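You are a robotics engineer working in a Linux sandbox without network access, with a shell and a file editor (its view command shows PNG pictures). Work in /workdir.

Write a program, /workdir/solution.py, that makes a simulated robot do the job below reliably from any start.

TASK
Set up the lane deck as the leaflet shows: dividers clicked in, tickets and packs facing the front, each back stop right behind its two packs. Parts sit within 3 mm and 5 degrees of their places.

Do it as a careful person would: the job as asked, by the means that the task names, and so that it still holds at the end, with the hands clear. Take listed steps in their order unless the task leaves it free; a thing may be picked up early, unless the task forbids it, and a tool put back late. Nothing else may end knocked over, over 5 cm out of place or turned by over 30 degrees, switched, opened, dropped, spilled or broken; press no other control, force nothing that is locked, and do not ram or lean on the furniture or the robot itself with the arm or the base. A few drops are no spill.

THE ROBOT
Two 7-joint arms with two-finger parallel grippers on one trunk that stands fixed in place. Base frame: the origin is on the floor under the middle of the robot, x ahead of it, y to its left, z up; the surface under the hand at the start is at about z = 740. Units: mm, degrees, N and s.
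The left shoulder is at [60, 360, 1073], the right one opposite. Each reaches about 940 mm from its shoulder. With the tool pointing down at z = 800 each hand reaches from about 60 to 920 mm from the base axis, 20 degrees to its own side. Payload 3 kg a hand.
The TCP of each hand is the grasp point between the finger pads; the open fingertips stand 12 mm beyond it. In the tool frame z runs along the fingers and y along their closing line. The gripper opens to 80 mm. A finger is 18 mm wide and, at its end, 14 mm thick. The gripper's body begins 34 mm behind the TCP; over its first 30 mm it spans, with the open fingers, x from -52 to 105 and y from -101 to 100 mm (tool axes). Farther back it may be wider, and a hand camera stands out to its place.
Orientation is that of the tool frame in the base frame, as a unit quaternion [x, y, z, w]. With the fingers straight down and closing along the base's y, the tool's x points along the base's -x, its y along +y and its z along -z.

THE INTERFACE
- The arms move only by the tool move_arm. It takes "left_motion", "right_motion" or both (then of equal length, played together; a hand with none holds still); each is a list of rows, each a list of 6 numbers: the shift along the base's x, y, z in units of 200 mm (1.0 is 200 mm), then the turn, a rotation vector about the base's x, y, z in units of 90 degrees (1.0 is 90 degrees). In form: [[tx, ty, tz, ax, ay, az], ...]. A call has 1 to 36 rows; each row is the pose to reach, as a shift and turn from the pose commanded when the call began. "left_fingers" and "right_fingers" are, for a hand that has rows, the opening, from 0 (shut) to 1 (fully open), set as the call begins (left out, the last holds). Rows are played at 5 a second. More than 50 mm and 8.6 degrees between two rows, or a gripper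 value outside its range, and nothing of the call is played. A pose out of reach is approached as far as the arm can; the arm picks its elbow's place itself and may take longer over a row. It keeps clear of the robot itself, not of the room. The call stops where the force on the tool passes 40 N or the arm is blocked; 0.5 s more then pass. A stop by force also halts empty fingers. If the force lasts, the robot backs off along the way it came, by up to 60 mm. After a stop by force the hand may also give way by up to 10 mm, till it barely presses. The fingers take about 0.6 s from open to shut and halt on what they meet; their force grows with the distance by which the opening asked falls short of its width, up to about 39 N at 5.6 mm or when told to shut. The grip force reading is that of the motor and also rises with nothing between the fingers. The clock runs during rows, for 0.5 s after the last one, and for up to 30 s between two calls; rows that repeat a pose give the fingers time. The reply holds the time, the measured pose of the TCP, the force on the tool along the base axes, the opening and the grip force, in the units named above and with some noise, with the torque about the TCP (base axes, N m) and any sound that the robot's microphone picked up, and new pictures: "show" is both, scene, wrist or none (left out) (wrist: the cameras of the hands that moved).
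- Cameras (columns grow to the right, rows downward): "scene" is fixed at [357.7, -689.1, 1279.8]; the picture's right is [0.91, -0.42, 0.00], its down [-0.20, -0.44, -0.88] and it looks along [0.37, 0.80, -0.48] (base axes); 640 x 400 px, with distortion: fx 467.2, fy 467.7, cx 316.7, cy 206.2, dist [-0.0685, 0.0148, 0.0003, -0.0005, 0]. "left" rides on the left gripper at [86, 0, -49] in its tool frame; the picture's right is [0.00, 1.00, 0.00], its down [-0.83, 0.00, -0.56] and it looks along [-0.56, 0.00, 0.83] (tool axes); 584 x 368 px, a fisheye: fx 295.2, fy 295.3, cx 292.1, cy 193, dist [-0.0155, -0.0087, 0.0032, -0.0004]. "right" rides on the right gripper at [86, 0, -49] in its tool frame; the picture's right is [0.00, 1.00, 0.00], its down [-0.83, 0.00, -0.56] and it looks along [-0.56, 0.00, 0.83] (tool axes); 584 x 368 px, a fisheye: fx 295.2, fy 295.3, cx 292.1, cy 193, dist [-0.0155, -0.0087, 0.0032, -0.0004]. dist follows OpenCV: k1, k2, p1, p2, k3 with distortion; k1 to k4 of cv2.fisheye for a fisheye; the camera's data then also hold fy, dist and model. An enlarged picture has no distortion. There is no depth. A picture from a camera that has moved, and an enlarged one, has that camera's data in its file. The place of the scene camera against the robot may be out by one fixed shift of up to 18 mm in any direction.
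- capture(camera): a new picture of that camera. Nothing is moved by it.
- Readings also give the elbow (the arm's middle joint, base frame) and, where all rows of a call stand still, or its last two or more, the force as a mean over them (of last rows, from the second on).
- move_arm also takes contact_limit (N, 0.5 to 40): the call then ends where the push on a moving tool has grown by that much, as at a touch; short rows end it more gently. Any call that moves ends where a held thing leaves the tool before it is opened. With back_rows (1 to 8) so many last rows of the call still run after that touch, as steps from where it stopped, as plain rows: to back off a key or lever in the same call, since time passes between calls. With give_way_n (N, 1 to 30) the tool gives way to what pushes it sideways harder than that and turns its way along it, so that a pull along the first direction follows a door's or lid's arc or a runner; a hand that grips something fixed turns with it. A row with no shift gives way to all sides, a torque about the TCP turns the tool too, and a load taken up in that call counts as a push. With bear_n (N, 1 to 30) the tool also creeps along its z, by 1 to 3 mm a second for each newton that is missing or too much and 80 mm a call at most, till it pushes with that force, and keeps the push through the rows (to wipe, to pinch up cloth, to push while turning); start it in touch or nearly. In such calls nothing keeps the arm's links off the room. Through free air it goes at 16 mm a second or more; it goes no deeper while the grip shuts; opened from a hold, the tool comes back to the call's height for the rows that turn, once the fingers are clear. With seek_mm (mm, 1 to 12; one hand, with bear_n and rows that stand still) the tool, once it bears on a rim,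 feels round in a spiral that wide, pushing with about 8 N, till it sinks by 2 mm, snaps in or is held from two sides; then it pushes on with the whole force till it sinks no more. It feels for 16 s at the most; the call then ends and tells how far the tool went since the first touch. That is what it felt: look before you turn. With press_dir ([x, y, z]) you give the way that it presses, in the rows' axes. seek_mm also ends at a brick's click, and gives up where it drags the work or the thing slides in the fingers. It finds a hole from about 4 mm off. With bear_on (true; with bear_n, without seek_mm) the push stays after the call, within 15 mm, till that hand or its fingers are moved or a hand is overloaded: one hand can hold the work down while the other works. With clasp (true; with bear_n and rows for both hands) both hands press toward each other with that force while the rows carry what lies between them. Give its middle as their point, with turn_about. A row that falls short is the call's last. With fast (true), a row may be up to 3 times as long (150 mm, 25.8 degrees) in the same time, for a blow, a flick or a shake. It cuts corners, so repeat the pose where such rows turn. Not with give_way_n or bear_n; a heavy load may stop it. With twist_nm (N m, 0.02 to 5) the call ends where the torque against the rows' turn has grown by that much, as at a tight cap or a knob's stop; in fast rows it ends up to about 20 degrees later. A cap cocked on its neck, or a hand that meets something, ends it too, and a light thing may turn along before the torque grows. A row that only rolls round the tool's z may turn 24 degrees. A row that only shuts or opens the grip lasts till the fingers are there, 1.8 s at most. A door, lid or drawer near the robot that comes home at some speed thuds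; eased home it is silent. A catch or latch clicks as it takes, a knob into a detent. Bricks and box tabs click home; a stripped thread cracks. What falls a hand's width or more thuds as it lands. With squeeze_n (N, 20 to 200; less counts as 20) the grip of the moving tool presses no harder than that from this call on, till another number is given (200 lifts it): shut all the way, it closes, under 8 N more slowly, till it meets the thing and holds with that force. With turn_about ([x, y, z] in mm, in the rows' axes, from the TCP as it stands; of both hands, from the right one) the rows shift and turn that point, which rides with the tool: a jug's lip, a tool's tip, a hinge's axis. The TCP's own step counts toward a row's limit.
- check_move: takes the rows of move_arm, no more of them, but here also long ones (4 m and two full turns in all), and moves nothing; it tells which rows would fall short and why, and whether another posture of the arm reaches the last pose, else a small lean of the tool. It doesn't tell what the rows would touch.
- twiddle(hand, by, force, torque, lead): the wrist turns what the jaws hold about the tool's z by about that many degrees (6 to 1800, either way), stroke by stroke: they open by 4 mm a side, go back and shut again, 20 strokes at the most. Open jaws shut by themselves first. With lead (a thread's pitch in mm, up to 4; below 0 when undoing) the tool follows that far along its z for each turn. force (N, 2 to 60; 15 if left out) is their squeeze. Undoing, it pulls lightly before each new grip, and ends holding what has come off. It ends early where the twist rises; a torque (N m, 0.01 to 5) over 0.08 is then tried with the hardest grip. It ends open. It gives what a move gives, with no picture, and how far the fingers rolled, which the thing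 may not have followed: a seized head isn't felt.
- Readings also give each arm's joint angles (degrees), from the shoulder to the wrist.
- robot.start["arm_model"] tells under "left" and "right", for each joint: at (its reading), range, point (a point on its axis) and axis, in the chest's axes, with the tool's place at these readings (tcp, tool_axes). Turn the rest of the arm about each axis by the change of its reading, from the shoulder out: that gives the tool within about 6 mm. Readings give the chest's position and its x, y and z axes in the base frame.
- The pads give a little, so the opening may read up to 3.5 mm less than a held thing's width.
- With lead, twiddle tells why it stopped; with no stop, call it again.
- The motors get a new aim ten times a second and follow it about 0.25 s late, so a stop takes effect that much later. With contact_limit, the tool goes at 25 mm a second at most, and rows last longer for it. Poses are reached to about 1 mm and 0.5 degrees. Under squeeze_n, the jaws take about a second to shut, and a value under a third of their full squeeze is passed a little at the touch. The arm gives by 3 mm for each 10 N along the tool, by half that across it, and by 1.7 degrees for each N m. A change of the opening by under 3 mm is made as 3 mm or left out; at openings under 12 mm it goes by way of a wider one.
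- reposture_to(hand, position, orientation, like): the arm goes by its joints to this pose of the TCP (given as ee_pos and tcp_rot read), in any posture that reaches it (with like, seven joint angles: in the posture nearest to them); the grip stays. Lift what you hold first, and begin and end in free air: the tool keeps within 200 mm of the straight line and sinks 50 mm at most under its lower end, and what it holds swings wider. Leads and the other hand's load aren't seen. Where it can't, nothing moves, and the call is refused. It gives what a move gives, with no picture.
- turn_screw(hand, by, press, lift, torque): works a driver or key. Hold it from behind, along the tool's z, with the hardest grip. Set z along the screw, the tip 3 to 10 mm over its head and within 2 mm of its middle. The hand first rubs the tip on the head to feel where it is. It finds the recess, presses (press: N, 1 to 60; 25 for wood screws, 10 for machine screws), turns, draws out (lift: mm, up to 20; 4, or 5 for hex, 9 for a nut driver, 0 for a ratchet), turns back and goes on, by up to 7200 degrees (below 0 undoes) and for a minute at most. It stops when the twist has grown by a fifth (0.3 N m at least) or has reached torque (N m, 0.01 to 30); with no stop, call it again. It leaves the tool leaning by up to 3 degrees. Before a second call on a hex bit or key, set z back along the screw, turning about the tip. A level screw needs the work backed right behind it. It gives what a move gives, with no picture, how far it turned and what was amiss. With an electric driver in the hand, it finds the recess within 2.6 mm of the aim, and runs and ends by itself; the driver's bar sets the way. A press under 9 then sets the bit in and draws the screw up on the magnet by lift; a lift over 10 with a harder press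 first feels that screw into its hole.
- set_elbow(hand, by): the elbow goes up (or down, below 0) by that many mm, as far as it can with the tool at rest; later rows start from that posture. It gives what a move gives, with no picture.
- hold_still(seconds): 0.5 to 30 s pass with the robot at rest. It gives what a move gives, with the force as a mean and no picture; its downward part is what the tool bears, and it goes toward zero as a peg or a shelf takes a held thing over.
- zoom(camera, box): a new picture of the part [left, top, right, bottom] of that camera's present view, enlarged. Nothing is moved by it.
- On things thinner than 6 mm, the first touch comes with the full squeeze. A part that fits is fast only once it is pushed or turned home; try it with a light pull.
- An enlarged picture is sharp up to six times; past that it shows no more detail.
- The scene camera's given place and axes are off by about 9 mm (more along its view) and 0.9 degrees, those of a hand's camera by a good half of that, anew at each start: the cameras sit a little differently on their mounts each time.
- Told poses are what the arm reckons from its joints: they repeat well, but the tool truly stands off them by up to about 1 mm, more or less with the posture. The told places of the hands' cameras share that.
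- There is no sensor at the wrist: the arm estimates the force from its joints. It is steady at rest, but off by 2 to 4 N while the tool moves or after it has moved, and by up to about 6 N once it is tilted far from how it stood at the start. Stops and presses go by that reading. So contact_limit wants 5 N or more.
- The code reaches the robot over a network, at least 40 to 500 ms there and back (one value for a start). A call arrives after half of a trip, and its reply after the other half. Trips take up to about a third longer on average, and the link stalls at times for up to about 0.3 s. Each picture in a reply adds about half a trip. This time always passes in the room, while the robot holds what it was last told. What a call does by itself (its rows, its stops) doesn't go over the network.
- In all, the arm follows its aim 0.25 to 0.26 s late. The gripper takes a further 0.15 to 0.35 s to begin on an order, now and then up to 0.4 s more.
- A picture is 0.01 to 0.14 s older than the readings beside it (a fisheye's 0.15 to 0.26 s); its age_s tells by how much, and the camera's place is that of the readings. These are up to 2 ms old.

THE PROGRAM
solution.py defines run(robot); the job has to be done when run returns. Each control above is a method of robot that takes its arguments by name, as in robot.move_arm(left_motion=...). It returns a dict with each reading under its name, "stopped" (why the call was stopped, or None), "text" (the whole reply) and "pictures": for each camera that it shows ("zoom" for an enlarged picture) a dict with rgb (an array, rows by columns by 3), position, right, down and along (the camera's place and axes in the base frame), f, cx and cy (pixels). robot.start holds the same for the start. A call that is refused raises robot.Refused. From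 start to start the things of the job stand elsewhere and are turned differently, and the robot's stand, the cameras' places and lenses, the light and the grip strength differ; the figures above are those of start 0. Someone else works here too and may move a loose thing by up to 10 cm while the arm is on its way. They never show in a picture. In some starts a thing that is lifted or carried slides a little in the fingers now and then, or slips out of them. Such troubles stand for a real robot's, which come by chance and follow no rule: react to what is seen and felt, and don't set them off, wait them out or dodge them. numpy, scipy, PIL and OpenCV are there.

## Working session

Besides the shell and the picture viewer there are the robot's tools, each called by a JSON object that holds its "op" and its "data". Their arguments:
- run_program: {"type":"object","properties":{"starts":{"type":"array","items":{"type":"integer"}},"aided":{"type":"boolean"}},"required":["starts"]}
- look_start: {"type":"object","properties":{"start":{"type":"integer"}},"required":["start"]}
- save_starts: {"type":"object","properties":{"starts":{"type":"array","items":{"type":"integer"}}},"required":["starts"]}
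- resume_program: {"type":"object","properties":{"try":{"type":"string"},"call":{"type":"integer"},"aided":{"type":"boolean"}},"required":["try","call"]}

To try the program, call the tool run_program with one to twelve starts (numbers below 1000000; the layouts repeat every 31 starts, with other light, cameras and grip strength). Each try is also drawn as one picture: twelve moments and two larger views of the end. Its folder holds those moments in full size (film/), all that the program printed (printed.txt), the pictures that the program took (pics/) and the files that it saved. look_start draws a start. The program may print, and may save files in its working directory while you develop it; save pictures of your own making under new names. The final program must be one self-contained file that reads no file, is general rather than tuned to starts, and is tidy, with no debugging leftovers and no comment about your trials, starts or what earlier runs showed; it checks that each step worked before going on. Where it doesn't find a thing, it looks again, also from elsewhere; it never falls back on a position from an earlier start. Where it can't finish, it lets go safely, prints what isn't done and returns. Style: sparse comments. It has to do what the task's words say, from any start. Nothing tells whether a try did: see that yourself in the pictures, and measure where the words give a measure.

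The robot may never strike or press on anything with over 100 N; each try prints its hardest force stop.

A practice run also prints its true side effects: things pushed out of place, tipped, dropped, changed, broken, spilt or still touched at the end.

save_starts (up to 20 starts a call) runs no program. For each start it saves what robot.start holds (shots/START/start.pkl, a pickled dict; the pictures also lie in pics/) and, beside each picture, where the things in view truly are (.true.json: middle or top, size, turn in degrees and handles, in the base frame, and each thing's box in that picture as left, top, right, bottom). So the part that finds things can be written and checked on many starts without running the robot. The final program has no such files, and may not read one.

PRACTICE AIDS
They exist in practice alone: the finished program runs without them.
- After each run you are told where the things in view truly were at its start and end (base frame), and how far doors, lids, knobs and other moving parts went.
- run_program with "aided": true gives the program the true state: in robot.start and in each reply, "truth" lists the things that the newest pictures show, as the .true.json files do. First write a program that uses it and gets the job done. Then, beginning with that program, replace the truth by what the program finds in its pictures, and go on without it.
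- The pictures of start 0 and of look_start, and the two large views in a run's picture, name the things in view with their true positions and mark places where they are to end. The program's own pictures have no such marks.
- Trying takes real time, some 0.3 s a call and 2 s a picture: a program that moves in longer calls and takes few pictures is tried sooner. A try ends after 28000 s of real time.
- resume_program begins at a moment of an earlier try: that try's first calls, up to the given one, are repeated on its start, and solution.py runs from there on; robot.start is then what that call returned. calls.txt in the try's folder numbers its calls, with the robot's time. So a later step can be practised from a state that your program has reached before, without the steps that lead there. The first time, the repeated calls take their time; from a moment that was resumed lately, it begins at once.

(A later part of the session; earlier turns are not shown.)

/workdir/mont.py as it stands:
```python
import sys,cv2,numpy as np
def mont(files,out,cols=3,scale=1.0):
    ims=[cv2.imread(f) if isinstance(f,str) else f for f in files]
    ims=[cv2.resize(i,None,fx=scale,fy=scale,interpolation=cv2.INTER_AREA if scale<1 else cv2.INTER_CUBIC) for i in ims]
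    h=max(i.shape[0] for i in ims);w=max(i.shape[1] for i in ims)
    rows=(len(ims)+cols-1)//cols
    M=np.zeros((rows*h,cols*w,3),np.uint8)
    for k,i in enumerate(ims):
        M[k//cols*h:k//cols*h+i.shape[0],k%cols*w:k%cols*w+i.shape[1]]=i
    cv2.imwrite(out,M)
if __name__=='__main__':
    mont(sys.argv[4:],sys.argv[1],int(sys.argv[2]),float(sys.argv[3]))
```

```bash
cd /workdir && cat src/f_job.py
```

```text
# ---------------------------------------------------------------- the job

# Yaw, slant and distance of the left hand's views; the right hand's are mirrored.
DECK_VIEWS = ((-90, 34, 290), (-135, 40, 300), (45, 34, 290), (0, 50, 260), (0, 15, 300))
ROUND_VIEWS = ((0, 18, 400), (-45, 42, 420), (-95, 36, 400))
CLOSE_VIEWS = ((40, 35, 300), (-15, 12, 300), (-20, 45, 300), (-80, 40, 300), (-140, 30, 300))
IN_HAND = (6.0, 0.8, 6.0, 1.0, 8.0, 1.0)
HIGH, LOW = 68.0, 9.0
PUSH_ROOM = 19.0


class Job:
    def __init__(self, robot):
        self.robot, self.bench = robot, Bench()
        self.hands = left, right = Hand(robot, "left"), Hand(robot, "right")
        left.other, right.other = right, left
        self.shunned, self.drawn = {}, np.zeros(3)

    # ---- getting about

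    def route(self, hand, goal, opening):
        """Waypoints to a goal that keep clear of everything known, or None."""
        solids = self.bench.solids() + KEEP_OUT + [TABLE]
        others = hand.other.arm + [hand.other.load.bulk] if hand.other.held else hand.other.arm

        def room(T):
            return min(self.bench.room(T, opening, solids, hand.held, 20.0),
                       self.bench.room(T, opening, others, hand.held, 35.0) - 15.0)

        def free(start, end, least):
            return all(hand.spare(T) > slack and room(T) > least - 1.5 for T in hand.path(start, end, 24.0))

        start = hand.pose
        slack = min(8.0, hand.spare(start) - 8.0, hand.spare(goal) - 8.0)
        first, last = room(start), room(goal)
        if last < 0.5:
            return None
        if min(first, last) >= 20.0 and free(start, goal, 20.0):
            return [goal]
        for rise, back in sorted(product((0, 30, 70, 120, 190), (0, 70, 160)), key=sum):
            height = max(start[2, 3], goal[2, 3]) + rise
            a, b = (shift(x=-back) @ at_height(T, height) for T in (start, goal))
            if min(room(a), room(b)) > 18.5 and free(start, a, first) and free(b, goal, last) and free(a, b, 20.0):
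                return [T for T, end in ((a, start), (b, goal)) if apart(T, end)[0] > 1.0] + [goal]
        return None

    def travel(self, hand, goal, opening=None):
        if max(apart(hand.pose, goal)) < 0.8 and (opening is None or abs(opening - hand.gap) < 2.0):
            return
        width = max(hand.gap, opening or 0.0)
        route = self.route(hand, goal, width)
        if not route and not hand.other.held and apart(hand.other.pose, hand.other.home)[0] > 20.0 \
                and goal is not hand.home:
            self.travel(hand.other, hand.other.home)
            route = self.route(hand, goal, width)
        if not route:
            raise Trouble(f"the {hand.side} hand finds no free way")
        stopped = hand.move(*route, step=28.0 if hand.held else 42.0, opening=opening)
        distance, angle = apart(hand.pose, goal)
        if stopped or distance > 5.0 or angle > 3.0:
            raise Trouble(f"the {hand.side} hand did not get there", hand.pose[:3, 3] if stopped else None)

    def nearer(self, point):
        return min(self.hands, key=lambda hand: np.linalg.norm(hand.shoulder - point))

    def face(self, hand, thing, busy=()):
        """Takes a camera to where it sees a thing's side well; busy: the other hand's solids to come."""
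        screens = self.bench.screens(thing) + list(busy)
        solids = self.bench.solids() + KEEP_OUT + [TABLE]
        points = carry(thing.pose, thing.kind.shape.point[::3])
        poses = [hand.viewpoint(thing.middle, *view) for view in product((240, 310, 370), range(0, 360, 15), (25, 45, 60))]
        rated = []
        for T in [hand.pose] + poses:
            camera = T @ hand.mount
            sight = carry(inv(camera), thing.middle)
            aside = hand.sign * (T[1, 3] - thing.middle[1]) > 90.0 or not busy
            if aside and hand.spare(T) > 40.0 and abs(hand.wrist(T)[1]) < 135.0 and unit(sight)[2] > 0.95:
                square = min(abs(unit(camera[:3, 3] - thing.middle) @ thing.pose[:3, 1]), 0.7)
                shown = 1.0 - hidden(camera[:3, 3], points, screens).mean()
                cost = sight[2] / 1500 + apart(hand.pose, T)[0] / 4000 + apart(hand.pose, T)[1] / 1500
                rated.append((shown * (0.4 + square) - cost, T))
        for _, T in sorted(rated, key=lambda entry: -entry[0]):
            if self.bench.room(T, 80, solids) > 25.0 and self.bench.room(T, 80, busy, enough=50.0) > 45.0:
                return self.travel(hand, T, 80)
        raise Trouble(f"the {hand.side} hand finds no view of the {thing}")

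    # ---- looking

    def tour(self, hand, target, stations, points=None):
        views = []
        for yaw, slant, distance in stations:
            T = hand.viewpoint(target, distance, yaw * hand.sign, slant)
            if hand.strain(T) < 3.0 and self.bench.room(T, 80, self.bench.solids() + KEEP_OUT) > 20.0:
                self.travel(hand, T, 80)
                views.append(hand.look(points))
        return views

    def begin(self):
        """Finds the deck and the leaflet, and works out how the cameras sit on their mounts."""
        bench = self.bench
        views = [View(self.robot.start["pictures"][hand.side], hand, [hand.solid]) for hand in self.hands]
        for aside in (150, 0, 300, None):
            bench.find_leaflet(views)
            deck, match = max((spot([view], shift(640, 0, TABLE_Z + DECK_HEIGHT), RIMS, (180, 260), range(-21, 22, 3))
                               for view in views), key=lambda entry: entry[1])
            if match > 0.4:
                break
            if aside is None:
                raise Trouble("the deck is not to be seen")
            for hand in self.hands:
                views += self.tour(hand, (640, aside * hand.sign, 760), ROUND_VIEWS[:1])
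        bench.deck, views = deck, []
        for hand in self.hands:
            self.travel(hand.other, hand.other.home)
            views += self.tour(hand, deck[:3, 3], DECK_VIEWS, carry(deck, box((-95, 85), (-155, 155), (0,))))
        bench.deck = calibrate(views, deck)

    def survey(self, leaning=False):
        views = []
        for hand in self.hands:
            self.travel(hand.other, hand.other.home)
            views += self.tour(hand, (690, self.bench.deck[1, 3] + 260 * hand.sign, 760), ROUND_VIEWS)
        self.bench.track_deck(views, spans=(0, 20, 120))
        if not self.bench.things:
            self.bench.find_leaflet(views)
        self.bench.take_stock(views, (360, -600), (1010, 620), leaning)

    def search(self, point):
        """Looks round a point from all sides, and over the whole bench if anything is still missing."""
        hand, point = self.nearer(point), np.r_[point[:2], TABLE_Z + 30]
        if apart(hand.other.pose, hand.other.home)[0] > 20.0:
            self.travel(hand.other, hand.other.home)
        views = self.tour(hand, point, CLOSE_VIEWS)
        if len(views) > 1:
            if np.linalg.norm(point - self.bench.deck[:3, 3]) < 150.0:
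                self.bench.track_deck(views, spans=(0, 20, 120))
            self.bench.take_stock(views, point[:2] - 190, point[:2] + 190, leaning=True)
        if any(self.bench.missing(sort) for sort in SORTS):
            self.survey(leaning=True)

    def examine(self, thing):
        """Makes sure of where a loose thing is and which way round."""
        hand = self.nearer(thing.middle)
        self.face(hand, thing)
        views = [hand.look(thing.corners(20))]
        if not self.bench.confirm(thing, views):
            self.bench.things.remove(thing)
            raise Trouble(f"the {thing} is not where it was", thing.middle)
        thing.pose = right_way_round(thing, views, self.bench.screens(thing), TIGHT).pose

    def inspect(self, hand, views, turned=False):
        """Measures how a thing sits in the hand."""
        screens = self.bench.screens()
        load, support = fit(hand.load, views, IN_HAND, (9, 6, 3, 1.5), screens, pivot=hand.pose)
        if support < 0.45:
            guesses = [hand.pose @ shift(z=z) @ turn(y=a) @ hand.held.pose for z in (0, 8) for a in range(-60, 61, 15)]
            load, support = max((fit(load.moved(T), views, IN_HAND, (9, 6, 3, 1.5), screens, pivot=hand.pose)
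                                 for T in guesses), key=lambda entry: entry[1])
        if support < 0.35:
            raise Trouble(f"the {load} does not show well in the hand")
        if turned:
            load = right_way_round(load, views, screens, IN_HAND, hand.pose)
        hand.held.pose = inv(hand.pose) @ load.pose

    # ---- planning

    def landing(self, place):
        """Where a thing is let go; a rear pack is set down farther back, to leave room for a finger."""
        rear = place in STEPS[3]
        return place.moved(self.bench.deck @ shift(x=PUSH_ROOM * rear) @ place.pose)

    def place_cost(self, hand, grip, place):
        return min(self.bench.put_cost(hand, way, grip) for way in self.landing(place).ways())

    def onward(self, hand, grip, place):
        """The penalty for what follows a grip, and the other hand's grip if the thing has to change hands."""
        cost = self.place_cost(hand, grip, place)
        if cost < np.inf:
            return cost, None
        if stands(place.kind, grip):
            return 10.0, None
        best = (40.0, None)
        for taking in GRIPS[place.kind]:
            cost = 12.0 + taking.cost + self.shunned.get((hand.other, taking), 0.0)
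            if cost < best[0] and taking.width < 30.0:
                cost += min(self.place_cost(hand.other, taking, place), 8.0 if stands(place.kind, taking) else 16.0)
                room = room_between(grip, taking) if cost < best[0] else 0.0
                if room > 3.0 and cost + (10.0 - room) / 2.0 < best[0]:
                    best = (cost + (10.0 - room) / 2.0, taking)
        return best

    def plan(self, thing, place):
        """The cheapest way to take a thing for a place: penalty, hand and grip."""
        options = []
        for hand, grip in product(self.hands, GRIPS[thing.kind]):
            if (thing.pose @ grip.pose)[2, 2] < -0.65:
                T, taken = reach_for(thing, grip)
                options.append((hand.strain(T) + taken.cost + self.shunned.get((hand, grip), 0.0), hand, grip, T, taken))
        best, tries = (np.inf, None, None), 0
        for least, hand, grip, T, taken in sorted(options, key=lambda entry: entry[0]):
            if least >= best[0] or tries > 24:
                break
            cost = self.bench.pick_cost(hand, thing, T, taken)[0] + self.shunned.get((hand, grip), 0.0)
            if cost < best[0]:
                cost, tries = cost + self.onward(hand, taken, place)[0], tries + 1
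                best = min(best, (cost, hand, grip), key=lambda entry: entry[0])
        return best

    # ---- handling

    def take(self, hand, thing, grip):
        hand.shut(20 if thing.kind is PACK else 200)
        if not hand.grips(grip.width):
            hand.open(grip.openings[1])
            return False
        hand.held, hand.width = thing.moved(inv(grip.pose)), grip.width
        return True

    def grasp(self, hand, thing, grip):
        bench = self.bench
        self.shunned[hand, grip] = self.shunned.get((hand, grip), 0.0) + 2.0
        T, taken = reach_for(thing, grip)
        self.travel(hand, T @ shift(z=-BACK_OFF), bench.pick_cost(hand, thing, T, taken)[1])
        if not bench.confirm(thing, [hand.look()], (3.0, 3.0, 0.01, 0.01, 0.01, 3.0), (5, 3, 2)):
            bench.things.remove(thing)
            raise Trouble(f"the {thing} is not where it was", thing.middle)
        T, taken = reach_for(thing, grip)
        if hand.creep(T @ shift(z=-BACK_OFF + 15), T) > 3.5 or not self.take(hand, thing, taken):
            hand.move(T @ shift(z=-BACK_OFF), step=12.0)
            raise Trouble(f"the {hand.side} hand missed the {thing}", thing.middle)
        bench.things.remove(thing)

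    def pick(self, thing, place):
        self.examine(thing)
        _, hand, grip = self.plan(thing, place)
        if not hand:
            raise Trouble(f"no hand can get at the {thing}", thing.middle)
        self.grasp(hand, thing, grip)
        hand.move(shift(z=15) @ hand.pose, step=5.0)
        hand.move(shift(z=30) @ hand.pose, step=12.0)
        return hand

    def rack_way(self):
        """How to slide the rack: nearer while parts in it are out of reach, and back once none is."""
        bench, parts = self.bench, self.bench.racked()
        hand = self.nearer(bench.rack.middle)
        solids = [(DECK, bench.deck), bench.leaflet.solid] + [thing.bulk for thing in bench.things if thing not in parts]

        def spare(way):
            return min(max(hand.spare(shift(*way) @ part.pose @ grip.pose) for grip in GRIPS[part.kind] if grip.cost < 1.5)
                       for part in parts)

        def free(way):
            return all(clearance((RACK.shape, shift(*way * share) @ bench.rack.pose), solids) > 6.0 for share in (0.5, 1))

        if np.linalg.norm(self.drawn) > 12.0:
            shares = (1.0, 0.8, 0.6) if len(parts) == 1 else (1.0,)
            return next((way for way in np.outer(shares, -self.drawn) if spare(way) > 14.0 and free(way)), None)
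        if spare(np.zeros(3)) > 14.0:
            return None
        toward = heading(hand.shoulder - bench.rack.middle)
        ways = [carry(turn(z=toward + angle), (length, 0, 0)) for length in range(20, 121, 10) for angle in (0, -25, 25, -50, 50)]
        return max(filter(free, ways), key=lambda way: min(spare(way), 25.0), default=None)

    def slide_rack(self, way):
        """Slides the rack over the table, holding it by the nearest part that stands in it."""
        bench, hand = self.bench, self.nearer(self.bench.rack.middle)
        thing = min(bench.racked(), key=lambda part: np.linalg.norm(part.middle - hand.shoulder))
        self.examine(thing)
        cost, grip = min(((bench.pick_cost(hand, thing, thing.pose @ grip.pose, grip)[0]
                           + hand.strain(shift(*way) @ thing.pose @ grip.pose), grip)
                          for grip in GRIPS[thing.kind] if grip.cost < 3.0), key=lambda entry: entry[0])
        if cost == np.inf:
            raise Trouble("the rack is out of reach", thing.middle)
        self.grasp(hand, thing, grip)
        start = hand.pose
        hand.creep(shift(*way) @ start, limit=10.0)
        way = (hand.pose - start)[:3, 3] * [1, 1, 0]
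        for part in bench.racked() + [bench.rack]:
            part.pose = shift(*way) @ part.pose
        self.drawn = self.drawn + way
        self.let_go(hand)

    def let_go(self, hand):
        thing = hand.load
        hand.open(Grip(None, hand.width).release)
        self.bench.things.append(thing)
        hand.move(hand.pose @ shift(z=-25), hand.pose @ shift(z=-BACK_OFF), step=12.0)
        return thing

    def hand_over(self, giver, taking):
        taker, giving = giver.other, Grip(inv(giver.held.pose), giver.width)
        solids = self.bench.solids() + KEEP_OUT + [TABLE]
        self.shunned[taker, taking] = self.shunned.get((taker, taking), 0.0) + 1.0
        for height in range(830, 1000, 20):
            pose = meeting(*(giving, taking)[::int(giver.sign)], (490, 0, height))
            if min(self.bench.room(pose @ giving.pose, 80, solids, giver.held),
                   self.bench.room(pose @ taking.pose, 80, solids)) > 25.0:
                break
        self.travel(giver, pose @ giving.pose)
        self.travel(taker, pose @ taking.pose @ shift(z=-100), taking.openings[1])
        self.inspect(giver, [giver.look(), taker.look()])
        if room_between(Grip(inv(giver.held.pose), giver.width), taking) < 1.0:
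            raise Trouble(f"the {giver.held} sits askew in the hand")
        T = giver.load.pose @ taking.pose
        taker.move(T @ shift(z=-65), step=15.0)
        if taker.creep(T) > 3.0 or not self.take(taker, giver.held, taking):
            taker.move(T @ shift(z=-100), step=15.0)
            raise Trouble(f"the {taker.side} hand missed the {giver.held}")
        giver.open(giving.release + 6)
        giver.move(giver.pose @ shift(z=-100), step=15.0)
        return taker

    def put_down(self, hand, place=None):
        """Sets what a hand holds on a free part of the table, upright if the grip allows."""
        bench, grip, load = self.bench, Grip(inv(hand.held.pose), hand.width), hand.load
        rolls = [0] if stands(load.kind, grip) else [r * s for r in load.kind.rests for s in (1, -1) if r] + [180]
        roll = min(rolls, key=lambda r: (turn(x=r) @ grip.pose)[2, 2])
        spots = [load.moved(shift(x, y) @ turn(z=yaw) @ turn(x=roll)).lowered(TABLE_Z)
                 for x, y, yaw in product(range(440, 700, 40), range(-360, 361, 40), range(0, 360, 45))]
        best, tries = (np.inf, None), 0
        for spot_ in sorted(spots, key=lambda s: np.linalg.norm(s.middle - load.middle) + 200 * hand.strain(s.pose @ grip.pose)):
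            T = spot_.pose @ grip.pose
            if hand.strain(T) < 2.0 and clearance(spot_.bulk, bench.solids(), 50.0) > 45.0 \
                    and bench.room(T, grip.release + 10, bench.solids()) > 10.0:
                cost, tries = self.plan(spot_, place)[0] if place else 0.0, tries + 1
                best = min(best, (min(cost, 99.0), spot_), key=lambda entry: entry[0])
                if cost < 5.0 or tries > 15:
                    break
        if not best[1]:
            raise Trouble(f"there is no room to put the {load} down")
        T = best[1].pose @ grip.pose
        self.travel(hand, shift(z=45) @ T)
        hand.creep(shift(z=-4) @ T, limit=6.0)
        thing = self.let_go(hand)
        thing.pose = best[1].pose

    def gauge(self, hand, turned=False):
        """Measures the deck and the held thing together, with both hands' cameras."""
        load = hand.load
        below = load.moved(at_height(load.pose, self.bench.deck[2, 3]))
        views = [hand.look(), hand.other.look(np.vstack([load.corners(12), below.corners(35)]))]
        self.bench.track_deck(views, [load.solid])
        self.inspect(hand, views, turned)

    def insert(self, hand, place):
        """Brings the held thing to its place; gives False if its grip turns out not to allow that."""
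        bench = self.bench

        def aim(height):
            grip = Grip(inv(hand.held.pose), hand.width)
            way = min(self.landing(place).ways(), key=lambda way: bench.put_cost(hand, way, grip))
            return shift(z=bench.deck[2, 3] + height - way.pose[2, 3]) @ way.pose @ grip.pose

        def height():
            return hand.load.pose[2, 3] - bench.deck[2, 3]

        seat = place.pose[2, 3]
        hover = hand.held.moved(aim(LOW + 15) @ hand.held.pose)
        self.face(hand.other, hover, [(gripper(round(hand.gap)), aim(z)) for z in (seat, LOW, HIGH)])
        self.travel(hand, aim(HIGH))
        self.gauge(hand, turned=True)
        if self.place_cost(hand, Grip(inv(hand.held.pose), hand.width), place) == np.inf:
            return False
        self.travel(hand, aim(HIGH))
        if place.kind is PACK:
            hand.creep(aim(HIGH - 10), aim(seat - 2.0), limit=6.0)
            if height() < seat + 3.0:
                return True
        elif hand.creep(aim(HIGH - 10), aim(LOW)) < 3.0:
            for nudge in (0.0, 0.0, 0.7, -0.7):
                for _ in range(3):
                    self.gauge(hand)
                    distance, angle = apart(hand.pose, aim(LOW))
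                    hand.move(aim(LOW), step=5.0)
                    if distance < 1.5 and angle < 1.0:
                        break
                aside = shift(*nudge * hand.load.pose[:3, 1])
                hand.creep(aside @ aim(LOW - 3), aside @ aim(seat - 1.0))
                if height() < seat + 3.0:
                    return True
                hand.move(shift(z=LOW - height()) @ hand.pose, step=5.0)
        hand.move(shift(z=HIGH - height()) @ hand.pose, step=10.0)
        raise Trouble(f"the {place} does not go into its place")

    def click(self, hand):
        """Pushes straight down, harder and harder, until a catch is heard to take."""
        start = hand.pose
        for depth in (3.0, 5.0, 7.5, 10.0, 12.0):
            if "snap" in str(hand.reply.get("heard")):
                break
            if hand.move(shift(z=-depth) @ start, step=3.0):
                break
        heard = "snap" in str(hand.reply.get("heard"))
        hand.move(start, step=4.0)
        return heard

    def deliver(self, hand, place):
        for _ in range(4):
            grip = Grip(inv(hand.held.pose), hand.width)
            cost, taking = self.onward(hand, grip, place)
            if taking:
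                hand = self.hand_over(hand, taking)
            elif cost >= 10.0:
                break
            elif self.insert(hand, place):
                clicked = place.kind is DIVIDER and self.click(hand)
                thing = self.let_go(hand)
                thing.clicked = clicked
                return self.check(hand, thing, place)
        self.put_down(hand, place)

    def check(self, hand, thing, place):
        """Looks at a thing that was just handled, and notes if it sits in its place."""
        bench = self.bench
        views = [hand.look(), hand.other.look(thing.corners(35))]
        bench.track_deck(views)
        if not bench.confirm(thing, views, (2.0, 2.0, 1.5, 2.0, 2.0, 2.0), (4, 2.5, 1.5)):
            bench.things.remove(thing)
            raise Trouble(f"the {thing} does not show in its place", thing.middle)
        way, angle = bench.offset(thing, place)
        if np.linalg.norm(way) < 2.5 and angle < 4.0 and (thing.clicked or thing.kind is not DIVIDER):
            thing.place = place

    def poke(self, thing, place, poses, opening):
        """Brings the better placed hand, empty, above the first of its choice of tool poses."""
        bench = self.bench
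        solids = bench.solids(thing) + KEEP_OUT
        options = [(hand.strain(T, shift(z=BACK_OFF) @ T) + apart(hand.pose, T)[0] / 200, hand, T)
                   for hand, T in product(self.hands, poses) if bench.room(T, opening, solids) > 0.5]
        cost, hand, T = min(options, key=lambda entry: entry[0], default=(np.inf, None, None))
        if cost == np.inf:
            raise Trouble(f"no hand can get at the {thing}", thing.middle)
        self.face(hand.other, thing, [(gripper(opening), shift(z=z) @ T) for z in (0, BACK_OFF)])
        self.travel(hand, shift(z=BACK_OFF) @ T, opening)
        return hand, T

    def press(self, thing, place):
        """Clicks in a divider that stands in its groove."""
        top = self.bench.target(place).pose @ shift(z=DIVIDER.height + TIP)
        hand, T = self.poke(thing, place, [top @ tool((0, 0, 0), yaw) for yaw in (90, -90)], 0)
        hand.creep(shift(z=20) @ T, shift(z=-2) @ T)
        home = hand.pose[2, 3] - T[2, 3] < 3.0
        heard = home and self.click(hand)
        hand.move(shift(z=BACK_OFF) @ T, step=15.0)
        # One that takes the hardest push without a sound had clicked already.
        thing.clicked = heard or home
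        self.check(hand, thing, place)

    def push(self, thing, place):
        """Pushes a pack forward in its lane with the backs of the fingers."""
        bench = self.bench
        x, y, _ = place.pose[:3, 3]
        end = x + PACK.bulk.corners[:, 1].max() + 9.0
        start = end + bench.offset(thing, place)[0][0] + 7.0
        hand, T = self.poke(thing, place, [bench.deck @ tool((start, y, 26.0), 0.0)], 22)
        if hand.creep(shift(z=35) @ T, T) < 3.0:
            before = thing.pose
            hand.creep(bench.deck @ tool((end, y, 26.0), 0.0), limit=9.0)
            thing.pose = bench.deck @ shift(carry(inv(bench.deck), hand.pose[:3, 3])[0] - end) @ place.pose
        back = shift(*5.0 * bench.deck[:3, 0]) @ hand.pose
        hand.move(back, at_height(back, T[2, 3] + BACK_OFF), step=12.0)
        self.check(hand, thing, place)

    # ---- the whole

    def advance(self, places):
        """Does one more thing towards filling the open places of a step."""
        bench = self.bench
        for hand in self.hands:
            if hand.held:
                fitting = [place for place in places if (place.kind, place.colour) == (hand.held.kind, hand.held.colour)]
                return self.deliver(hand, fitting[0]) if fitting else self.put_down(hand)
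        for place in places:
            for thing in bench.stock(place):
                (x, y, z), angle = bench.offset(thing, place)
                if thing.place or abs(y) > 5.0 or abs(z) > 4.0:
                    continue
                if place.kind is DIVIDER and abs(x) < 3.0 and angle < 4.0:
                    return self.press(thing, place)
                if np.linalg.norm([x, y, z]) < 2.5 and angle < 4.0:
                    thing.place = place
                    return None
                if place.kind is PACK and 0.0 < x < 50.0 and angle < 15.0:
                    return self.push(thing, place)
        if any(thing.kind is places[0].kind for thing in bench.racked()):
            way = self.rack_way()
            if way is not None:
                return self.slide_rack(way)
        thing, place = self.choose(places)
        return self.deliver(self.pick(thing, place), place)

    def choose(self, places):
        """The easiest thing to place next; lying things go first, and stops from the far end of the rack."""
        options = []
        for number, place in enumerate(places[:1] if places[0].kind in (DIVIDER, STOP) else places):
            for thing in self.bench.stock(place):
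                if not thing.place:
                    urge = 25.0 * (not thing.upright) + 0.1 * thing.middle[0] * (thing.kind is STOP)
                    options.append((min(self.plan(thing, place)[0], 99.0) + 0.5 * number - urge, thing, place))
        if not options:
            raise Trouble(f"the {places[0]} is not to be found", bench.deck[:3, 3])
        return min(options, key=lambda entry: entry[0])[1:]

    def open_places(self):
        for step in STEPS:
            places = [place for place in step if not self.bench.seated(place)]
            if places:
                return places
        return []

    def work(self):
        self.begin()
        self.survey()
        doubt, setbacks, done = None, 0, 0
        while setbacks < 9:
            setbacks += 1
            try:
                if doubt is not None and not any(hand.held for hand in self.hands):
                    point, doubt = doubt, None
                    self.search(point)
                if not self.open_places():
                    return
                self.advance(self.open_places())
            except (Trouble, self.robot.Refused) as trouble:
                print(trouble)
                doubt = getattr(trouble, "near", None) if doubt is None else doubt
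            count = sum(map(self.bench.seated, PLACES))
            if count > done:
                done, setbacks, self.shunned = count, 0, {}

    def finish(self):
        for hand in self.hands:
            try:
                if hand.held:
                    self.put_down(hand)
                self.travel(hand, hand.home, 80)
            except (Trouble, self.robot.Refused) as trouble:
                print(trouble)


def run(robot):
    job = Job(robot)
    try:
        job.work()
    except (Trouble, robot.Refused) as trouble:
        print(trouble)
    job.finish()
    left = [str(place) for place in PLACES if not job.bench.seated(place)]
    print("Not in place: " + ", ".join(left) if left else "The lane deck is set up.")
```

```bash
cd /workdir && cat dev_rec.py off.py mk.sh t10.py; ls runs | tail; ls runs/014_start32 | head; wc runs/014_start32/printed.txt
```

```text
import pickle as _pk, time as _tm, traceback as _tb
np.set_printoptions(suppress=True, linewidth=190, precision=1)
REC=[]; STACK=[]; J=[None]; CALLS=[0]; STATES={}
def _p(*a): print('  '*len(STACK)+' '.join(str(x) for x in a),flush=True)
def _ser(t): return (t.kind.name,t.colour,t.pose.copy(),PLACES.index(t.place) if t.place else None,t.clicked) if t else None
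def _state():
    b=J[0].bench
    return dict(deck=None if b.deck is None else b.deck.copy(),rack=_ser(b.rack),leaflet=_ser(b.leaflet),things=[_ser(t) for t in b.things],held=[_ser(h.held) for h in J[0].hands],skew=[h.skew.copy() for h in J[0].hands],drawn=J[0].drawn)
_look=Hand.look
def _rlook(self,points=None):
    v=_look(self,points); v.n=len(REC)
    pic=dict(v.picture); pic['rgb']=cv2.imencode('.png',pic['rgb'])[1]
    REC.append(dict(tag='/'.join(STACK),side=self.side,pic=pic,poses=[(h.pose.copy(),h.gap) for h in (self,self.other)],state=_state(),truth=self.reply.get('truth')))
    return v
Hand.look=_rlook
def _fmt(x):
    if isinstance(x,Hand): return x.side
    if isinstance(x,Thing): return f'<{x} {x.middle} h{heading(x.pose[:,0]):.0f} u{x.pose[2,2]:.2f}>'
    if isinstance(x,Grip): return f'grip(w{x.width} at{x.pose[:3,3]} in{x.pose[:3,2]})'
    if isinstance(x,np.ndarray): return str(x if x.ndim==1 else x[:3,3])
    if isinstance(x,(list,tuple)) and x and isinstance(x[0],View): return 'views'+str([getattr(v,'n',-1) for v in x])
    return str(x)[:40] if not isinstance(x,list) else ''
def _wrap(cls,name,show=True,after=None,before=None):
    f=getattr(cls,name)
    def g(self,*a,**k):
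        if show: _p(name,*map(_fmt,a),f't={max(h.reply["time_s"] for h in J[0].hands):.0f}')
        memo=before(self,*a,**k) if before else None
        STACK.append(name)
        try:
            r=f(self,*a,**k)
            if after: after(self,r,memo,*a,**k)
            return r
        finally: STACK.pop()
    setattr(cls,name,g)
def _d(A,B): T=inv(A)@B; return np.r_[T[:3,3],rotvec(T)]
_fit=fit; LAST=[0]
def fit(*a,**k):
    r=_fit(*a,**k); LAST[0]=r[1]; return r
_reg=register
def register(views,*a,**k):
    r=_reg(views,*a,**k); LAST.append(round(r[1],2)); return r
for n in 'begin pick slide_rack hand_over put_down insert press push search grasp'.split(): _wrap(Job,n)
def _stock(s,r,m,*a,**k):
    for t in s.things:
        if not t.place: _p(_fmt(t))
    _p('rack',_fmt(s.rack),'missing',[str(x) for x in SORTS if s.missing(x)],'seated',sum(bool(t.place) for t in s.things))
_wrap(Bench,'take_stock',after=_stock)
_wrap(Job,'survey'); _wrap(Job,'examine',False); _wrap(Job,'gauge',False)
_wrap(Job,'click',False,lambda s,r,m,h:_p('click',r))
_wrap(Job,'check',False,lambda s,r,m,h,t,p:_p('CHECK',t,*np.round(np.r_[s.bench.offset(t,p)],1),'seated' if t.place else 'NOT SEATED'))
_wrap(Job,'inspect',False,lambda s,r,m,h,v,*a,**k:_p('inspect',_fmt(v),_d(m,h.held.pose),round(LAST[0],2)),lambda s,h,*a,**k:h.held.pose.copy())
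_wrap(Bench,'confirm',False,lambda s,r,m,t,v,*a,**k:(not r or 'take_stock' not in STACK) and _p('confirm',t,_fmt(v),r,_d(m,t.pose),round(LAST[0],2)),lambda s,t,*a,**k:t.pose.copy())
_wrap(Bench,'track_deck',False,lambda s,r,m,v,*a,**k:_p('deck',_d(m,s.deck)[[0,1,5]],LAST[-1],[round(float(np.linalg.norm(x.nudge[:3])),1) for x in v]),lambda s,*a,**k:s.deck.copy())
_play=Hand.play
def _rplay(self,poses,opening=None,**o):
    try: return _play(self,poses,opening,**o)
    finally:
        r=self.reply
        if r['stopped'] or r.get('heard') or 'click' in STACK or (apart(self.pose,poses[-1])[0]>2.5):
            _p('~',self.side,(r['stopped'] or '')[:70],r.get('heard',''),'short',round(apart(self.pose,poses[-1])[0],1),'F',r[self.side+'_contact_force'],'gap',self.gap)
Hand.play=_rplay
_init=Job.__init__
def _rinit(self,robot): _init(self,robot); J[0]=self
Job.__init__=_rinit
_run=run
def run(robot):
    t0=_tm.time()
    try: (globals().get('dev') or _run)(robot)
    except Exception: print(_tb.format_exc())
    _pk.dump(REC,open('rec.pkl','wb'))
    print('real',round(_tm.time()-t0),'sim',max(h.reply['time_s'] for h in J[0].hands),'looks',len(REC))
import pickle,glob,json,time,sys,os
exec(''.join(open(f).read() for f in sorted(glob.glob('/workdir/src/*.py'))))
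from mont import mont
np.set_printoptions(suppress=True,linewidth=170,precision=2)
class FH:
    def __init__(s,skew=None): s.skew=np.zeros(6) if skew is None else skew
def draw(view,things,k=1.0,pts=None):
    im=cv2.resize(view.picture['rgb'][:,:,::-1].copy(),None,fx=k,fy=k,interpolation=cv2.INTER_CUBIC)
    for t in things:
        i=outline(view,t,[o.solid for o in things if o is not t])
        for u,v in view.project(carry(t.pose,t.kind.shape.point[i])): cv2.circle(im,(int((u+.5)*k*8-4),int((v+.5)*k*8-4)),8,(0,255,255) if t.kind is not PACK else (255,255,0),-1,cv2.LINE_AA,3)
    if pts is not None:
        for u,v in view.project(pts): cv2.circle(im,(int((u+.5)*k*8-4),int((v+.5)*k*8-4)),8,(0,0,255),-1,cv2.LINE_AA,3)
    return cv2.rotate(im,cv2.ROTATE_180)
def load_survey(s,run='011'):
    f=f'/workdir/cache_{run}_{s}.pkl'
    R=pickle.load(open(f'/workdir/runs/{run}_start{s}/rec.pkl','rb'))
    H={'left':FH(),'right':FH()}
    mk=lambda r:View(r['pic'],H[r['side']],[(gripper(r['gap']),r['pose'])])
    if os.path.exists(f): deck,H['left'].skew,H['right'].skew=pickle.load(open(f,'rb'))
    else:
        deck,m=max((spot([mk(r)],shift(640,0,768),RIMS,(180,260),np.arange(-21,22,3)) for r in R if r['tag']=='start'),key=lambda a:a[1])
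        V=[mk(r) for r in R if r['tag']=='cal']; deck=calibrate(V,deck)
        print('cal',len(V),deck[:3,3],heading(deck[:,0]),H['left'].skew,H['right'].skew,np.std([v.nudge for v in V],0))
        pickle.dump((deck,H['left'].skew,H['right'].skew),open(f,'wb'))
    T={}
    for r in R:
        for t in r['truth'] or []: T[(t['name'],tuple(t['centre']))]=t
    return deck,[mk(r) for r in R if r['tag'] in('start','survey')],list(T.values())
def err(t,truth):
    c=[x for x in truth if t.kind.name.split()[-1] in x['name']]
    x=min(c,key=lambda x:np.linalg.norm(x['centre']-t.middle))
    yaw=heading(t.pose[:,0])-(90 if t.kind is DIVIDER else 0)*1
    return np.round(t.middle-x['centre'],1),round((yaw-x['yaw']+90)%180-90,1),x['tilt']
KINDS={k.name:k for k in (DIVIDER,FENCE,STOP,PACK,RACK,LEAFLET)}
def des(x):
    if not x: return None
    t=Thing(KINDS[x[0]],x[1],x[2].copy()); t.place=None if x[3] is None else PLACES[x[3]]; t.clicked=x[4]; return t
class Run:
    def __init__(s,name):
        s.R=pickle.load(open(glob.glob(f'/workdir/runs/{name}*/rec.pkl')[0],'rb'))
    def view(s,n):
        r=s.R[n]; pic=dict(r['pic']); pic['rgb']=cv2.imdecode(pic['rgb'],1)
        k=0 if r['side']=='left' else 1
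        v=View(pic,FH(s.R[-1]['state']['skew'][k]),[(gripper(round(g)),p) for p,g in r['poses']]); v.tool=r['poses'][0][0]; v.n=n; return v
    def bench(s,n):
        st=s.R[n]['state']; b=Bench(); b.deck=st['deck']; b.rack=des(st['rack']); b.leaflet=des(st['leaflet']); b.things=[des(t) for t in st['things']]; return b
    def loads(s,n):
        r=s.R[n]; k=0 if r['side']=='left' else 1; out=[]
        for i,h in enumerate(r['state']['held']):
            if h: t=des(h); P=r['poses'][0 if i==k else 1][0]; t=t.moved(P@t.pose); t.tool=P; out.append(t)
        return out
    def show(s,ns,out='v/a.png',cols=3,k=1.0,over=True):
        ims=[]
        for n in ns:
            v=s.view(n); b=s.bench(n)
            im=draw(v,(b.things+s.loads(n)) if over else [],k*584/max(v.size)); cv2.putText(im,f"{n} {s.R[n]['side'][0]} {s.R[n]['tag'][-30:]}",(3,15),0,.5,(0,0,255),2); ims.append(im)
        mont(ims,out,cols)
#!/bin/bash
cd /workdir; cat src/*.py dev_rec.py ${1:-exp.py} > solution.py; python3 -m py_compile solution.py
# offline planner check over all layouts, from truth
from off import *
import json
class FR:
    class Refused(Exception): pass
    def __init__(s,st): s.start=st
def truth(s):
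    T={}
    for f in glob.glob(f'/workdir/shots/{s}/pics/*.true.json'):
        d=json.load(open(f))
        for t in (d if isinstance(d,list) else d['things']): T[(t['name'],tuple(t['centre']))]=t
    return list(T.values())
def thing_of(t):
    n=t['name']; kind=DIVIDER if 'divider' in n else FENCE if 'fence' in n else STOP if 'stop' in n else PACK
    col='blue' if kind is DIVIDER else 'white' if kind is STOP else {'aloe':'green','peach':'orange','violet':'violet'}[n.split()[0]]
    P=turn(z=t['yaw']+90*(kind is DIVIDER))
    if t['tilt']>45: P=P@turn(x=97 if kind is DIVIDER else 90)
    th=Thing(kind,col,shift(*t['centre'])@P@shift(*-kind.shape.middle))
    return th.lowered(740) if t['tilt']>45 else th
def setup(s):
    st=pickle.load(open(f'/workdir/shots/{s}/start.pkl','rb'))
    job=Job(FR(st)); b=job.bench
    V=[View(st['pictures'][h.side],h,[h.solid]) for h in job.hands]
    b.find_leaflet(V)
    b.deck,m=max((spot([v],shift(640,0,768),RIMS,(180,260),range(-21,22,3)) for v in V),key=lambda e:e[1])
    b.things=[thing_of(t) for t in truth(s)]
    F=[t for t in b.things if t.kind is FENCE]
    b.rack=Thing(RACK,'wood',shift(*np.mean([t.pose[:3,3] for t in F],0))@turn(z=heading(F[0].pose[:,0]))@shift(46,0,-6))
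    return job,m
if __name__=='__main__':
  for s in map(int,sys.argv[1:]) if sys.argv[1:] else range(31):
    job,m=setup(s); b=job.bench; t0=time.time(); out=[]
    for step in STEPS:
        places=list(step)
        while places:
            if any(t.kind is places[0].kind for t in b.racked()):
                way=job.rack_way()
                if way is not None:
                    out.append(f'[{way[0]:.0f},{way[1]:.0f}]')
                    for p in b.racked()+[b.rack]: p.pose=shift(*way)@p.pose
                    job.drawn=job.drawn+way
            th,place=job.choose(places); c,h,g=job.plan(th,place)
            b.things.remove(th)
            if h: 
                oc,tk=job.onward(h,reach_for(th,g)[1],place)
                out.append(f"{th.kind.name.split()[-1][0]}{h.side[0].upper()}{c:.0f}"+('' if g.width<30 else f'w{g.width}')+('H' if tk else 'S' if oc==10 else '?' if oc>=40 else ''))
            else: out.append('NONE')
            th.pose=b.target(place).pose; th.place=place; b.things.append(th); places.remove(place)
    print(s,round(m,2),*out,f'{time.time()-t0:.0f}s',flush=True)
011_start34
011_start37
011_start47
011_start51
011_start54
011_start56
011_start57
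012_start0
013_start32
014_start32
calls.txt
film
film.png
pics
printed.txt
rec.pkl
solution.py
  187  1927 11166 runs/014_start32/printed.txt
```

```bash
cd /workdir && cat runs/014_start32/printed.txt | cut -c1-170 | sed -n 1,140p
```

```text
begin t=0
survey t=47
    deck [-0.5 -0.7  0. ] 1.0 [0.4, 0.3, 0.2, 0.2, 0.3, 0.5]
  take_stock views[10, 11, 12, 13, 14, 15] (360, -600) (1010, 620) False t=74
    <violet price fence [743.8 277.4 766. ] h-59 u1.00>
    <green price fence [778.2 297.6 766. ] h-59 u1.00>
    <orange price fence [812.3 318.3 766. ] h-59 u1.00>
    <back stop [799.9 183.5 788. ] h-61 u1.00>
    <back stop [834.6 204.1 788. ] h-62 u1.00>
    <back stop [869.4 222.2 788. ] h-57 u1.00>
    <divider [609.9 205.7 766. ] h16 u1.00>
    <divider [581.  310.4 766. ] h-1 u1.00>
    <divider [612.2 368.5 766. ] h-3 u1.00>
    <divider [618.3 268.4 766. ] h2 u1.00>
    <violet pack [ 618.4 -324.2  768. ] h-92 u1.00>
    <violet pack [ 746.1 -178.4  768. ] h88 u1.00>
    <orange pack [ 505.  -333.6  768. ] h-60 u-1.00>
    <orange pack [ 693.7 -186.1  768. ] h-101 u1.00>
    <green pack [ 539.3 -185.1  768. ] h-134 u1.00>
    <green pack [ 729.7 -336.8  768. ] h-60 u1.00>
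    rack <rack [801.3 258.6 748. ] h-59 u1.00> missing [] seated 0
pick <divider [612.2 368.5 766. ] h-3 u1.00> <divider [   0. -120.   16.] h0 u1.00> t=74
      confirm divider views[16] True [ 1.5 -1.4  0.  -0.  -0.   0.5] 0.68
  grasp left <divider [613.6 367.  766. ] h-2 u1.00> grip(w3 at[ 0.  0. 41.] in[ 0.  0. -1.]) t=88
      confirm divider views[17] True [-1.6  2.  -0.  -0.   0.  -0.5] 0.98
insert left <divider [   0. -120.   16.] h0 u1.00> t=104
      deck [0.4 0.3 0. ] 0.99 [0.4, 0.2]
      inspect views[18, 19] [ 0.4 -1.2  0.8 -0.3 -0.5 -0.3] 0.46
      deck [ 0.   0.4 -0. ] 1.0 [0.2, 0.2]
      inspect views[20, 21] [-0.3  0.5  0.   0.2 -0.   0.1] 0.77
  ~ left stopped in row 9 (left hand): the force on the tool changed by as much  short 3.7 F [-0.5, 0.5, 1.9] gap 3.1
  ~ left   short 2.9 F [-1.7, 1.5, 6.6] gap 3.1
  ~ left   short 4.8 F [-3.6, 2.9, 14.9] gap 3.1
  ~ left  snap short 6.4 F [-9.8, 9.7, 26.1] gap 3.1
  ~ left   short 1.3 F [-10.4, 11.1, 25.7] gap 3.1
  click True
~ left   short 13.0 F [-1.0, -0.6, -0.1] gap 15.1
    deck [-0.  -0.4 -0. ] 0.99 [0.3, 0.2]
    confirm divider views[22, 23] True [ 0.4 -0.8 -0.5 -1.  -0.1  0.2] 0.75
  CHECK divider 1.1 -0.6 0.9 0.9 seated
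pick <divider [609.9 205.7 766. ] h16 u1.00> <divider [  0. -40.  16.] h0 u1.00> t=134
      confirm divider views[24] True [ 0.3 -0.5  0.  -0.   0.  -0.5] 0.63
  grasp left <divider [610.3 205.4 766. ] h15 u1.00> grip(w3 at[ 0.  0. 41.] in[ 0.  0. -1.]) t=139
      confirm divider views[25] True [-0.   1.5 -0.  -0.   0.   0.3] 0.96
insert left <divider [  0. -40.  16.] h0 u1.00> t=156
      deck [-0.2  0.2 -0. ] 0.99 [0.3, 0.2]
      inspect views[26, 27] [ 0.1 -1.   1.2 -0.3 -0.2 -0.2] 0.44
      deck [ 0.2 -0.   0. ] 1.0 [0.3, 0.2]
      inspect views[28, 29] [ 0.1  0.   0.   0.1 -0.1  0. ] 0.81
  ~ left stopped in row 9 (left hand): the force on the tool changed by as much  short 3.7 F [1.2, 0.1, 1.6] gap 3.1
  ~ left   short 2.8 F [-0.1, 1.2, 6.6] gap 3.1
  ~ left   short 4.7 F [-2.8, 2.5, 16.1] gap 3.1
  ~ left  snap short 6.2 F [-10.7, 6.4, 28.0] gap 3.1
  ~ left   short 1.4 F [-10.6, 7.8, 25.5] gap 3.1
  click True
~ left   short 11.7 F [0.3, -0.6, 0.7] gap 15.1
    deck [-0. -0. -0.] 1.0 [0.4, 0.2]
    confirm divider views[30, 31] True [ 1.5  0.5 -0.7  0.2 -1.1 -0.3] 0.75
  CHECK divider 1.3 0.2 0.5 0.7 seated
pick <divider [581.  310.4 766. ] h-1 u1.00> <divider [ 0. 40. 16.] h0 u1.00> t=183
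      confirm divider views[32] True [ 0.3 -1.2  0.  -0.  -0.   0.3] 0.74
  grasp left <divider [581.3 309.2 766. ] h-1 u1.00> grip(w3 at[ 0.  0. 41.] in[ 0.  0. -1.]) t=188
      confirm divider views[33] True [-0.2  1.8 -0.  -0.   0.  -0.3] 0.93
insert left <divider [ 0. 40. 16.] h0 u1.00> t=204
      deck [-0.1 -0.4  0. ] 0.99 [0.5, 0.2]
      inspect views[34, 35] [-0.1 -1.1  0.5 -0.2 -0.1 -0.2] 0.49
      deck [0.1 0.3 0. ] 1.0 [0.2, 0.2]
      inspect views[36, 37] [-0.2  0.7  0.2  0.4  0.2  0.3] 0.77
  ~ left stopped in row 9 (left hand): the force on the tool changed by as much  short 3.4 F [0.9, -0.2, 1.2] gap 3.1
  ~ left   short 3.0 F [0.0, 0.1, 6.6] gap 3.1
  ~ left  snap short 3.8 F [-2.8, 0.7, 13.8] gap 3.1
  ~ left   short 1.3 F [2.4, -1.2, 10.8] gap 3.1
  click True
~ left   short 5.6 F [-0.8, 0.5, -0.4] gap 15.1
    deck [-0.2  0.   0. ] 0.99 [0.3, 0.3]
    confirm divider views[38, 39] True [ 0.4 -1.6 -0.3 -0.8  0.1  0.3] 0.68
  CHECK divider 1.2 -0.8 0.8 1.1 seated
pick <divider [618.3 268.4 766. ] h2 u1.00> <divider [  0. 120.  16.] h0 u1.00> t=231
      confirm divider views[40] True [-0.   2.2 -0.   0.  -0.  -0.5] 0.62
  grasp left <divider [618.2 270.6 766. ] h2 u1.00> grip(w3 at[ 0.  0. 41.] in[ 0.  0. -1.]) t=235
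      confirm divider views[41] True [-0.  -1.9 -0.  -0.   0.   0.4] 0.9
insert left <divider [  0. 120.  16.] h0 u1.00> t=251
      deck [-0.  -0.1 -0.1] 0.99 [0.2, 0.2]
      inspect views[42, 43] [-0.5 -1.   0.8 -0.2 -0.4 -0.1] 0.48
      deck [0.4 0.1 0.1] 0.98 [0.2, 0.2]
      inspect views[44, 45] [ 0.2  0.1  0.1 -0.1 -0.1  0.1] 0.77
  ~ left stopped in row 9 (left hand): the force on the tool changed by as much  short 3.5 F [0.0, 0.4, 0.2] gap 3.1
  ~ left   short 2.9 F [-1.2, 0.9, 6.1] gap 3.1
  ~ left   short 4.8 F [-2.7, 2.0, 16.4] gap 3.1
  ~ left  snap short 6.4 F [-8.1, 4.5, 30.7] gap 3.1
  ~ left   short 1.3 F [-7.0, 4.8, 28.8] gap 3.1
  click True
~ left   short 12.7 F [0.7, 0.4, 0.5] gap 15.1
    deck [-0.2  0.1 -0.1] 1.0 [0.3, 0.2]
    confirm divider views[46, 47] True [ 0.8  0.  -0.8 -0.   0.  -0.4] 0.73
  CHECK divider 1.5 0.1 0.5 0.6 seated
pick <violet price fence [743.8 277.4 766. ] h-59 u1.00> <violet price fence [-68. -80.  10.] h-90 u1.00> t=277
      confirm violet price fence views[48] True [-1.  -0.4 -0.   0.  -0.   0.1] 0.95
  grasp left <violet price fence [743. 278. 766.] h-59 u1.00> grip(w4 at[ 0.  0. 31.] in[ 0.  0. -1.]) t=281
      confirm violet price fence views[49] True [ 0.6  0.2  0.  -0.  -0.  -0.1] 0.96
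insert left <violet price fence [-68. -80.  10.] h-90 u1.00> t=297
      deck [-0.1  0.2  0.1] 0.87 [0.2, 0.1]
      inspect views[50, 51] [ 0.1  0.1  0.3 -0.1  0.  -0.3] 0.92
      deck [ 0.3 -0.1 -0.1] 0.87 [0.1, 0.1]
      inspect views[52, 53] [-0.   0.1  0.7  0.1  0.4  0. ] 0.86
    deck [-0.2  0.3  0.1] 0.87 [0.4, 0.2]
    confirm violet price fence views[54, 55] True [-0.1 -0.3 -1.  -0.3 -0.1  0.4] 0.9
  CHECK violet price fence -0.1 -0.5 0.4 0.4 seated
pick <orange price fence [812.3 318.3 766. ] h-59 u1.00> <orange price fence [-68.   0.  10.] h-90 u1.00> t=322
      confirm orange price fence views[56] True [-0.9 -0.6 -0.   0.   0.  -0.7] 0.89
  grasp left <orange price fence [811.3 318.7 766. ] h-60 u1.00> grip(w4 at[ 0.  0. 31.] in[ 0.  0. -1.]) t=327
      confirm orange price fence views[57] True [ 0.2 -0.   0.  -0.   0.  -0. ] 0.82
insert left <orange price fence [-68.   0.  10.] h-90 u1.00> t=344
      deck [ 0.2 -0.3 -0.1] 0.88 [0.1, 0.2]
      inspect views[58, 59] [ 0.1  0.   0.3 -0.2 -0.1 -0.5] 0.71
      deck [0.4 0.2 0.1] 0.94 [0.3, 0.1]
      inspect views[60, 61] [-0.9  0.7  0.1  0.8  0.5  0.5] 0.73
      deck [-0.2 -0.1  0. ] 0.98 [0.2, 0.1]
      inspect views[62, 63] [ 0.1  0.7 -0.2  0.6 -0.   0.2] 0.77
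  ~ left stopped in row 9 (left hand): the force on the tool changed by as much  short 1.9 F [1.7, -0.2, 1.9] gap 3.9
    deck [-0.1 -0.3 -0.1] 0.92 [0.3, 0.2]
    confirm orange price fence views[64, 65] True [ 0.5 -1.  -0.5 -0.5 -0.1 -0.4] 0.94
  CHECK orange price fence -0.5 -0.3 0.4 0.5 seated
pick <green price fence [778.2 297.6 766. ] h-59 u1.00> <green price fence [-68.  80.  10.] h-90 u1.00> t=369
      confirm green price fence views[66] True [-0.8 -0.5 -0.   0.   0.  -0.6] 0.94
  grasp left <green price fence [777.3 298.1 766. ] h-60 u1.00> grip(w4 at[ 0.  0. 31.] in[ 0.  0. -1.]) t=374
      confirm green price fence views[67] True [-0.2 -0.4 -0.  -0.   0.  -0.3] 0.87
insert left <green price fence [-68.  80.  10.] h-90 u1.00> t=390
      deck [-0.   0.3  0.1] 0.92 [0.2, 0.1]
      inspect views[68, 69] [-0.1  0.1  0.6 -0.1  0.8 -0.5] 0.89
      deck [ 0.4  0.1 -0.1] 0.97 [0.0, 0.0]
      inspect views[70, 71] [-0.3  0.3  0.4  0.2 -0.2  0.3] 0.78
  ~ left stopped in row 9 (left hand): the force on the tool changed by as much  short 2.5 F [0.2, -0.7, 0.0] gap 3.9
    deck [-0.5 -0.1 -0.1] 1.0 [0.2, 0.2]
    confirm green price fence views[72, 73] True [ 0.6 -0.5 -1.2 -0.9 -0.3  0. ] 0.92
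  CHECK green price fence -0.2 -0.8 0.3 1.0 seated
pick <orange pack [ 505.  -333.6  768. ] h-60 u-1.00> <orange pack [-46.   0.  28.] h-90 u1.00> t=413
      confirm orange pack views[74] False [0. 0. 0. 0. 0. 0.] 0.47
the orange pack is not where it was
search [ 505.  -333.6  768. ] t=418
```

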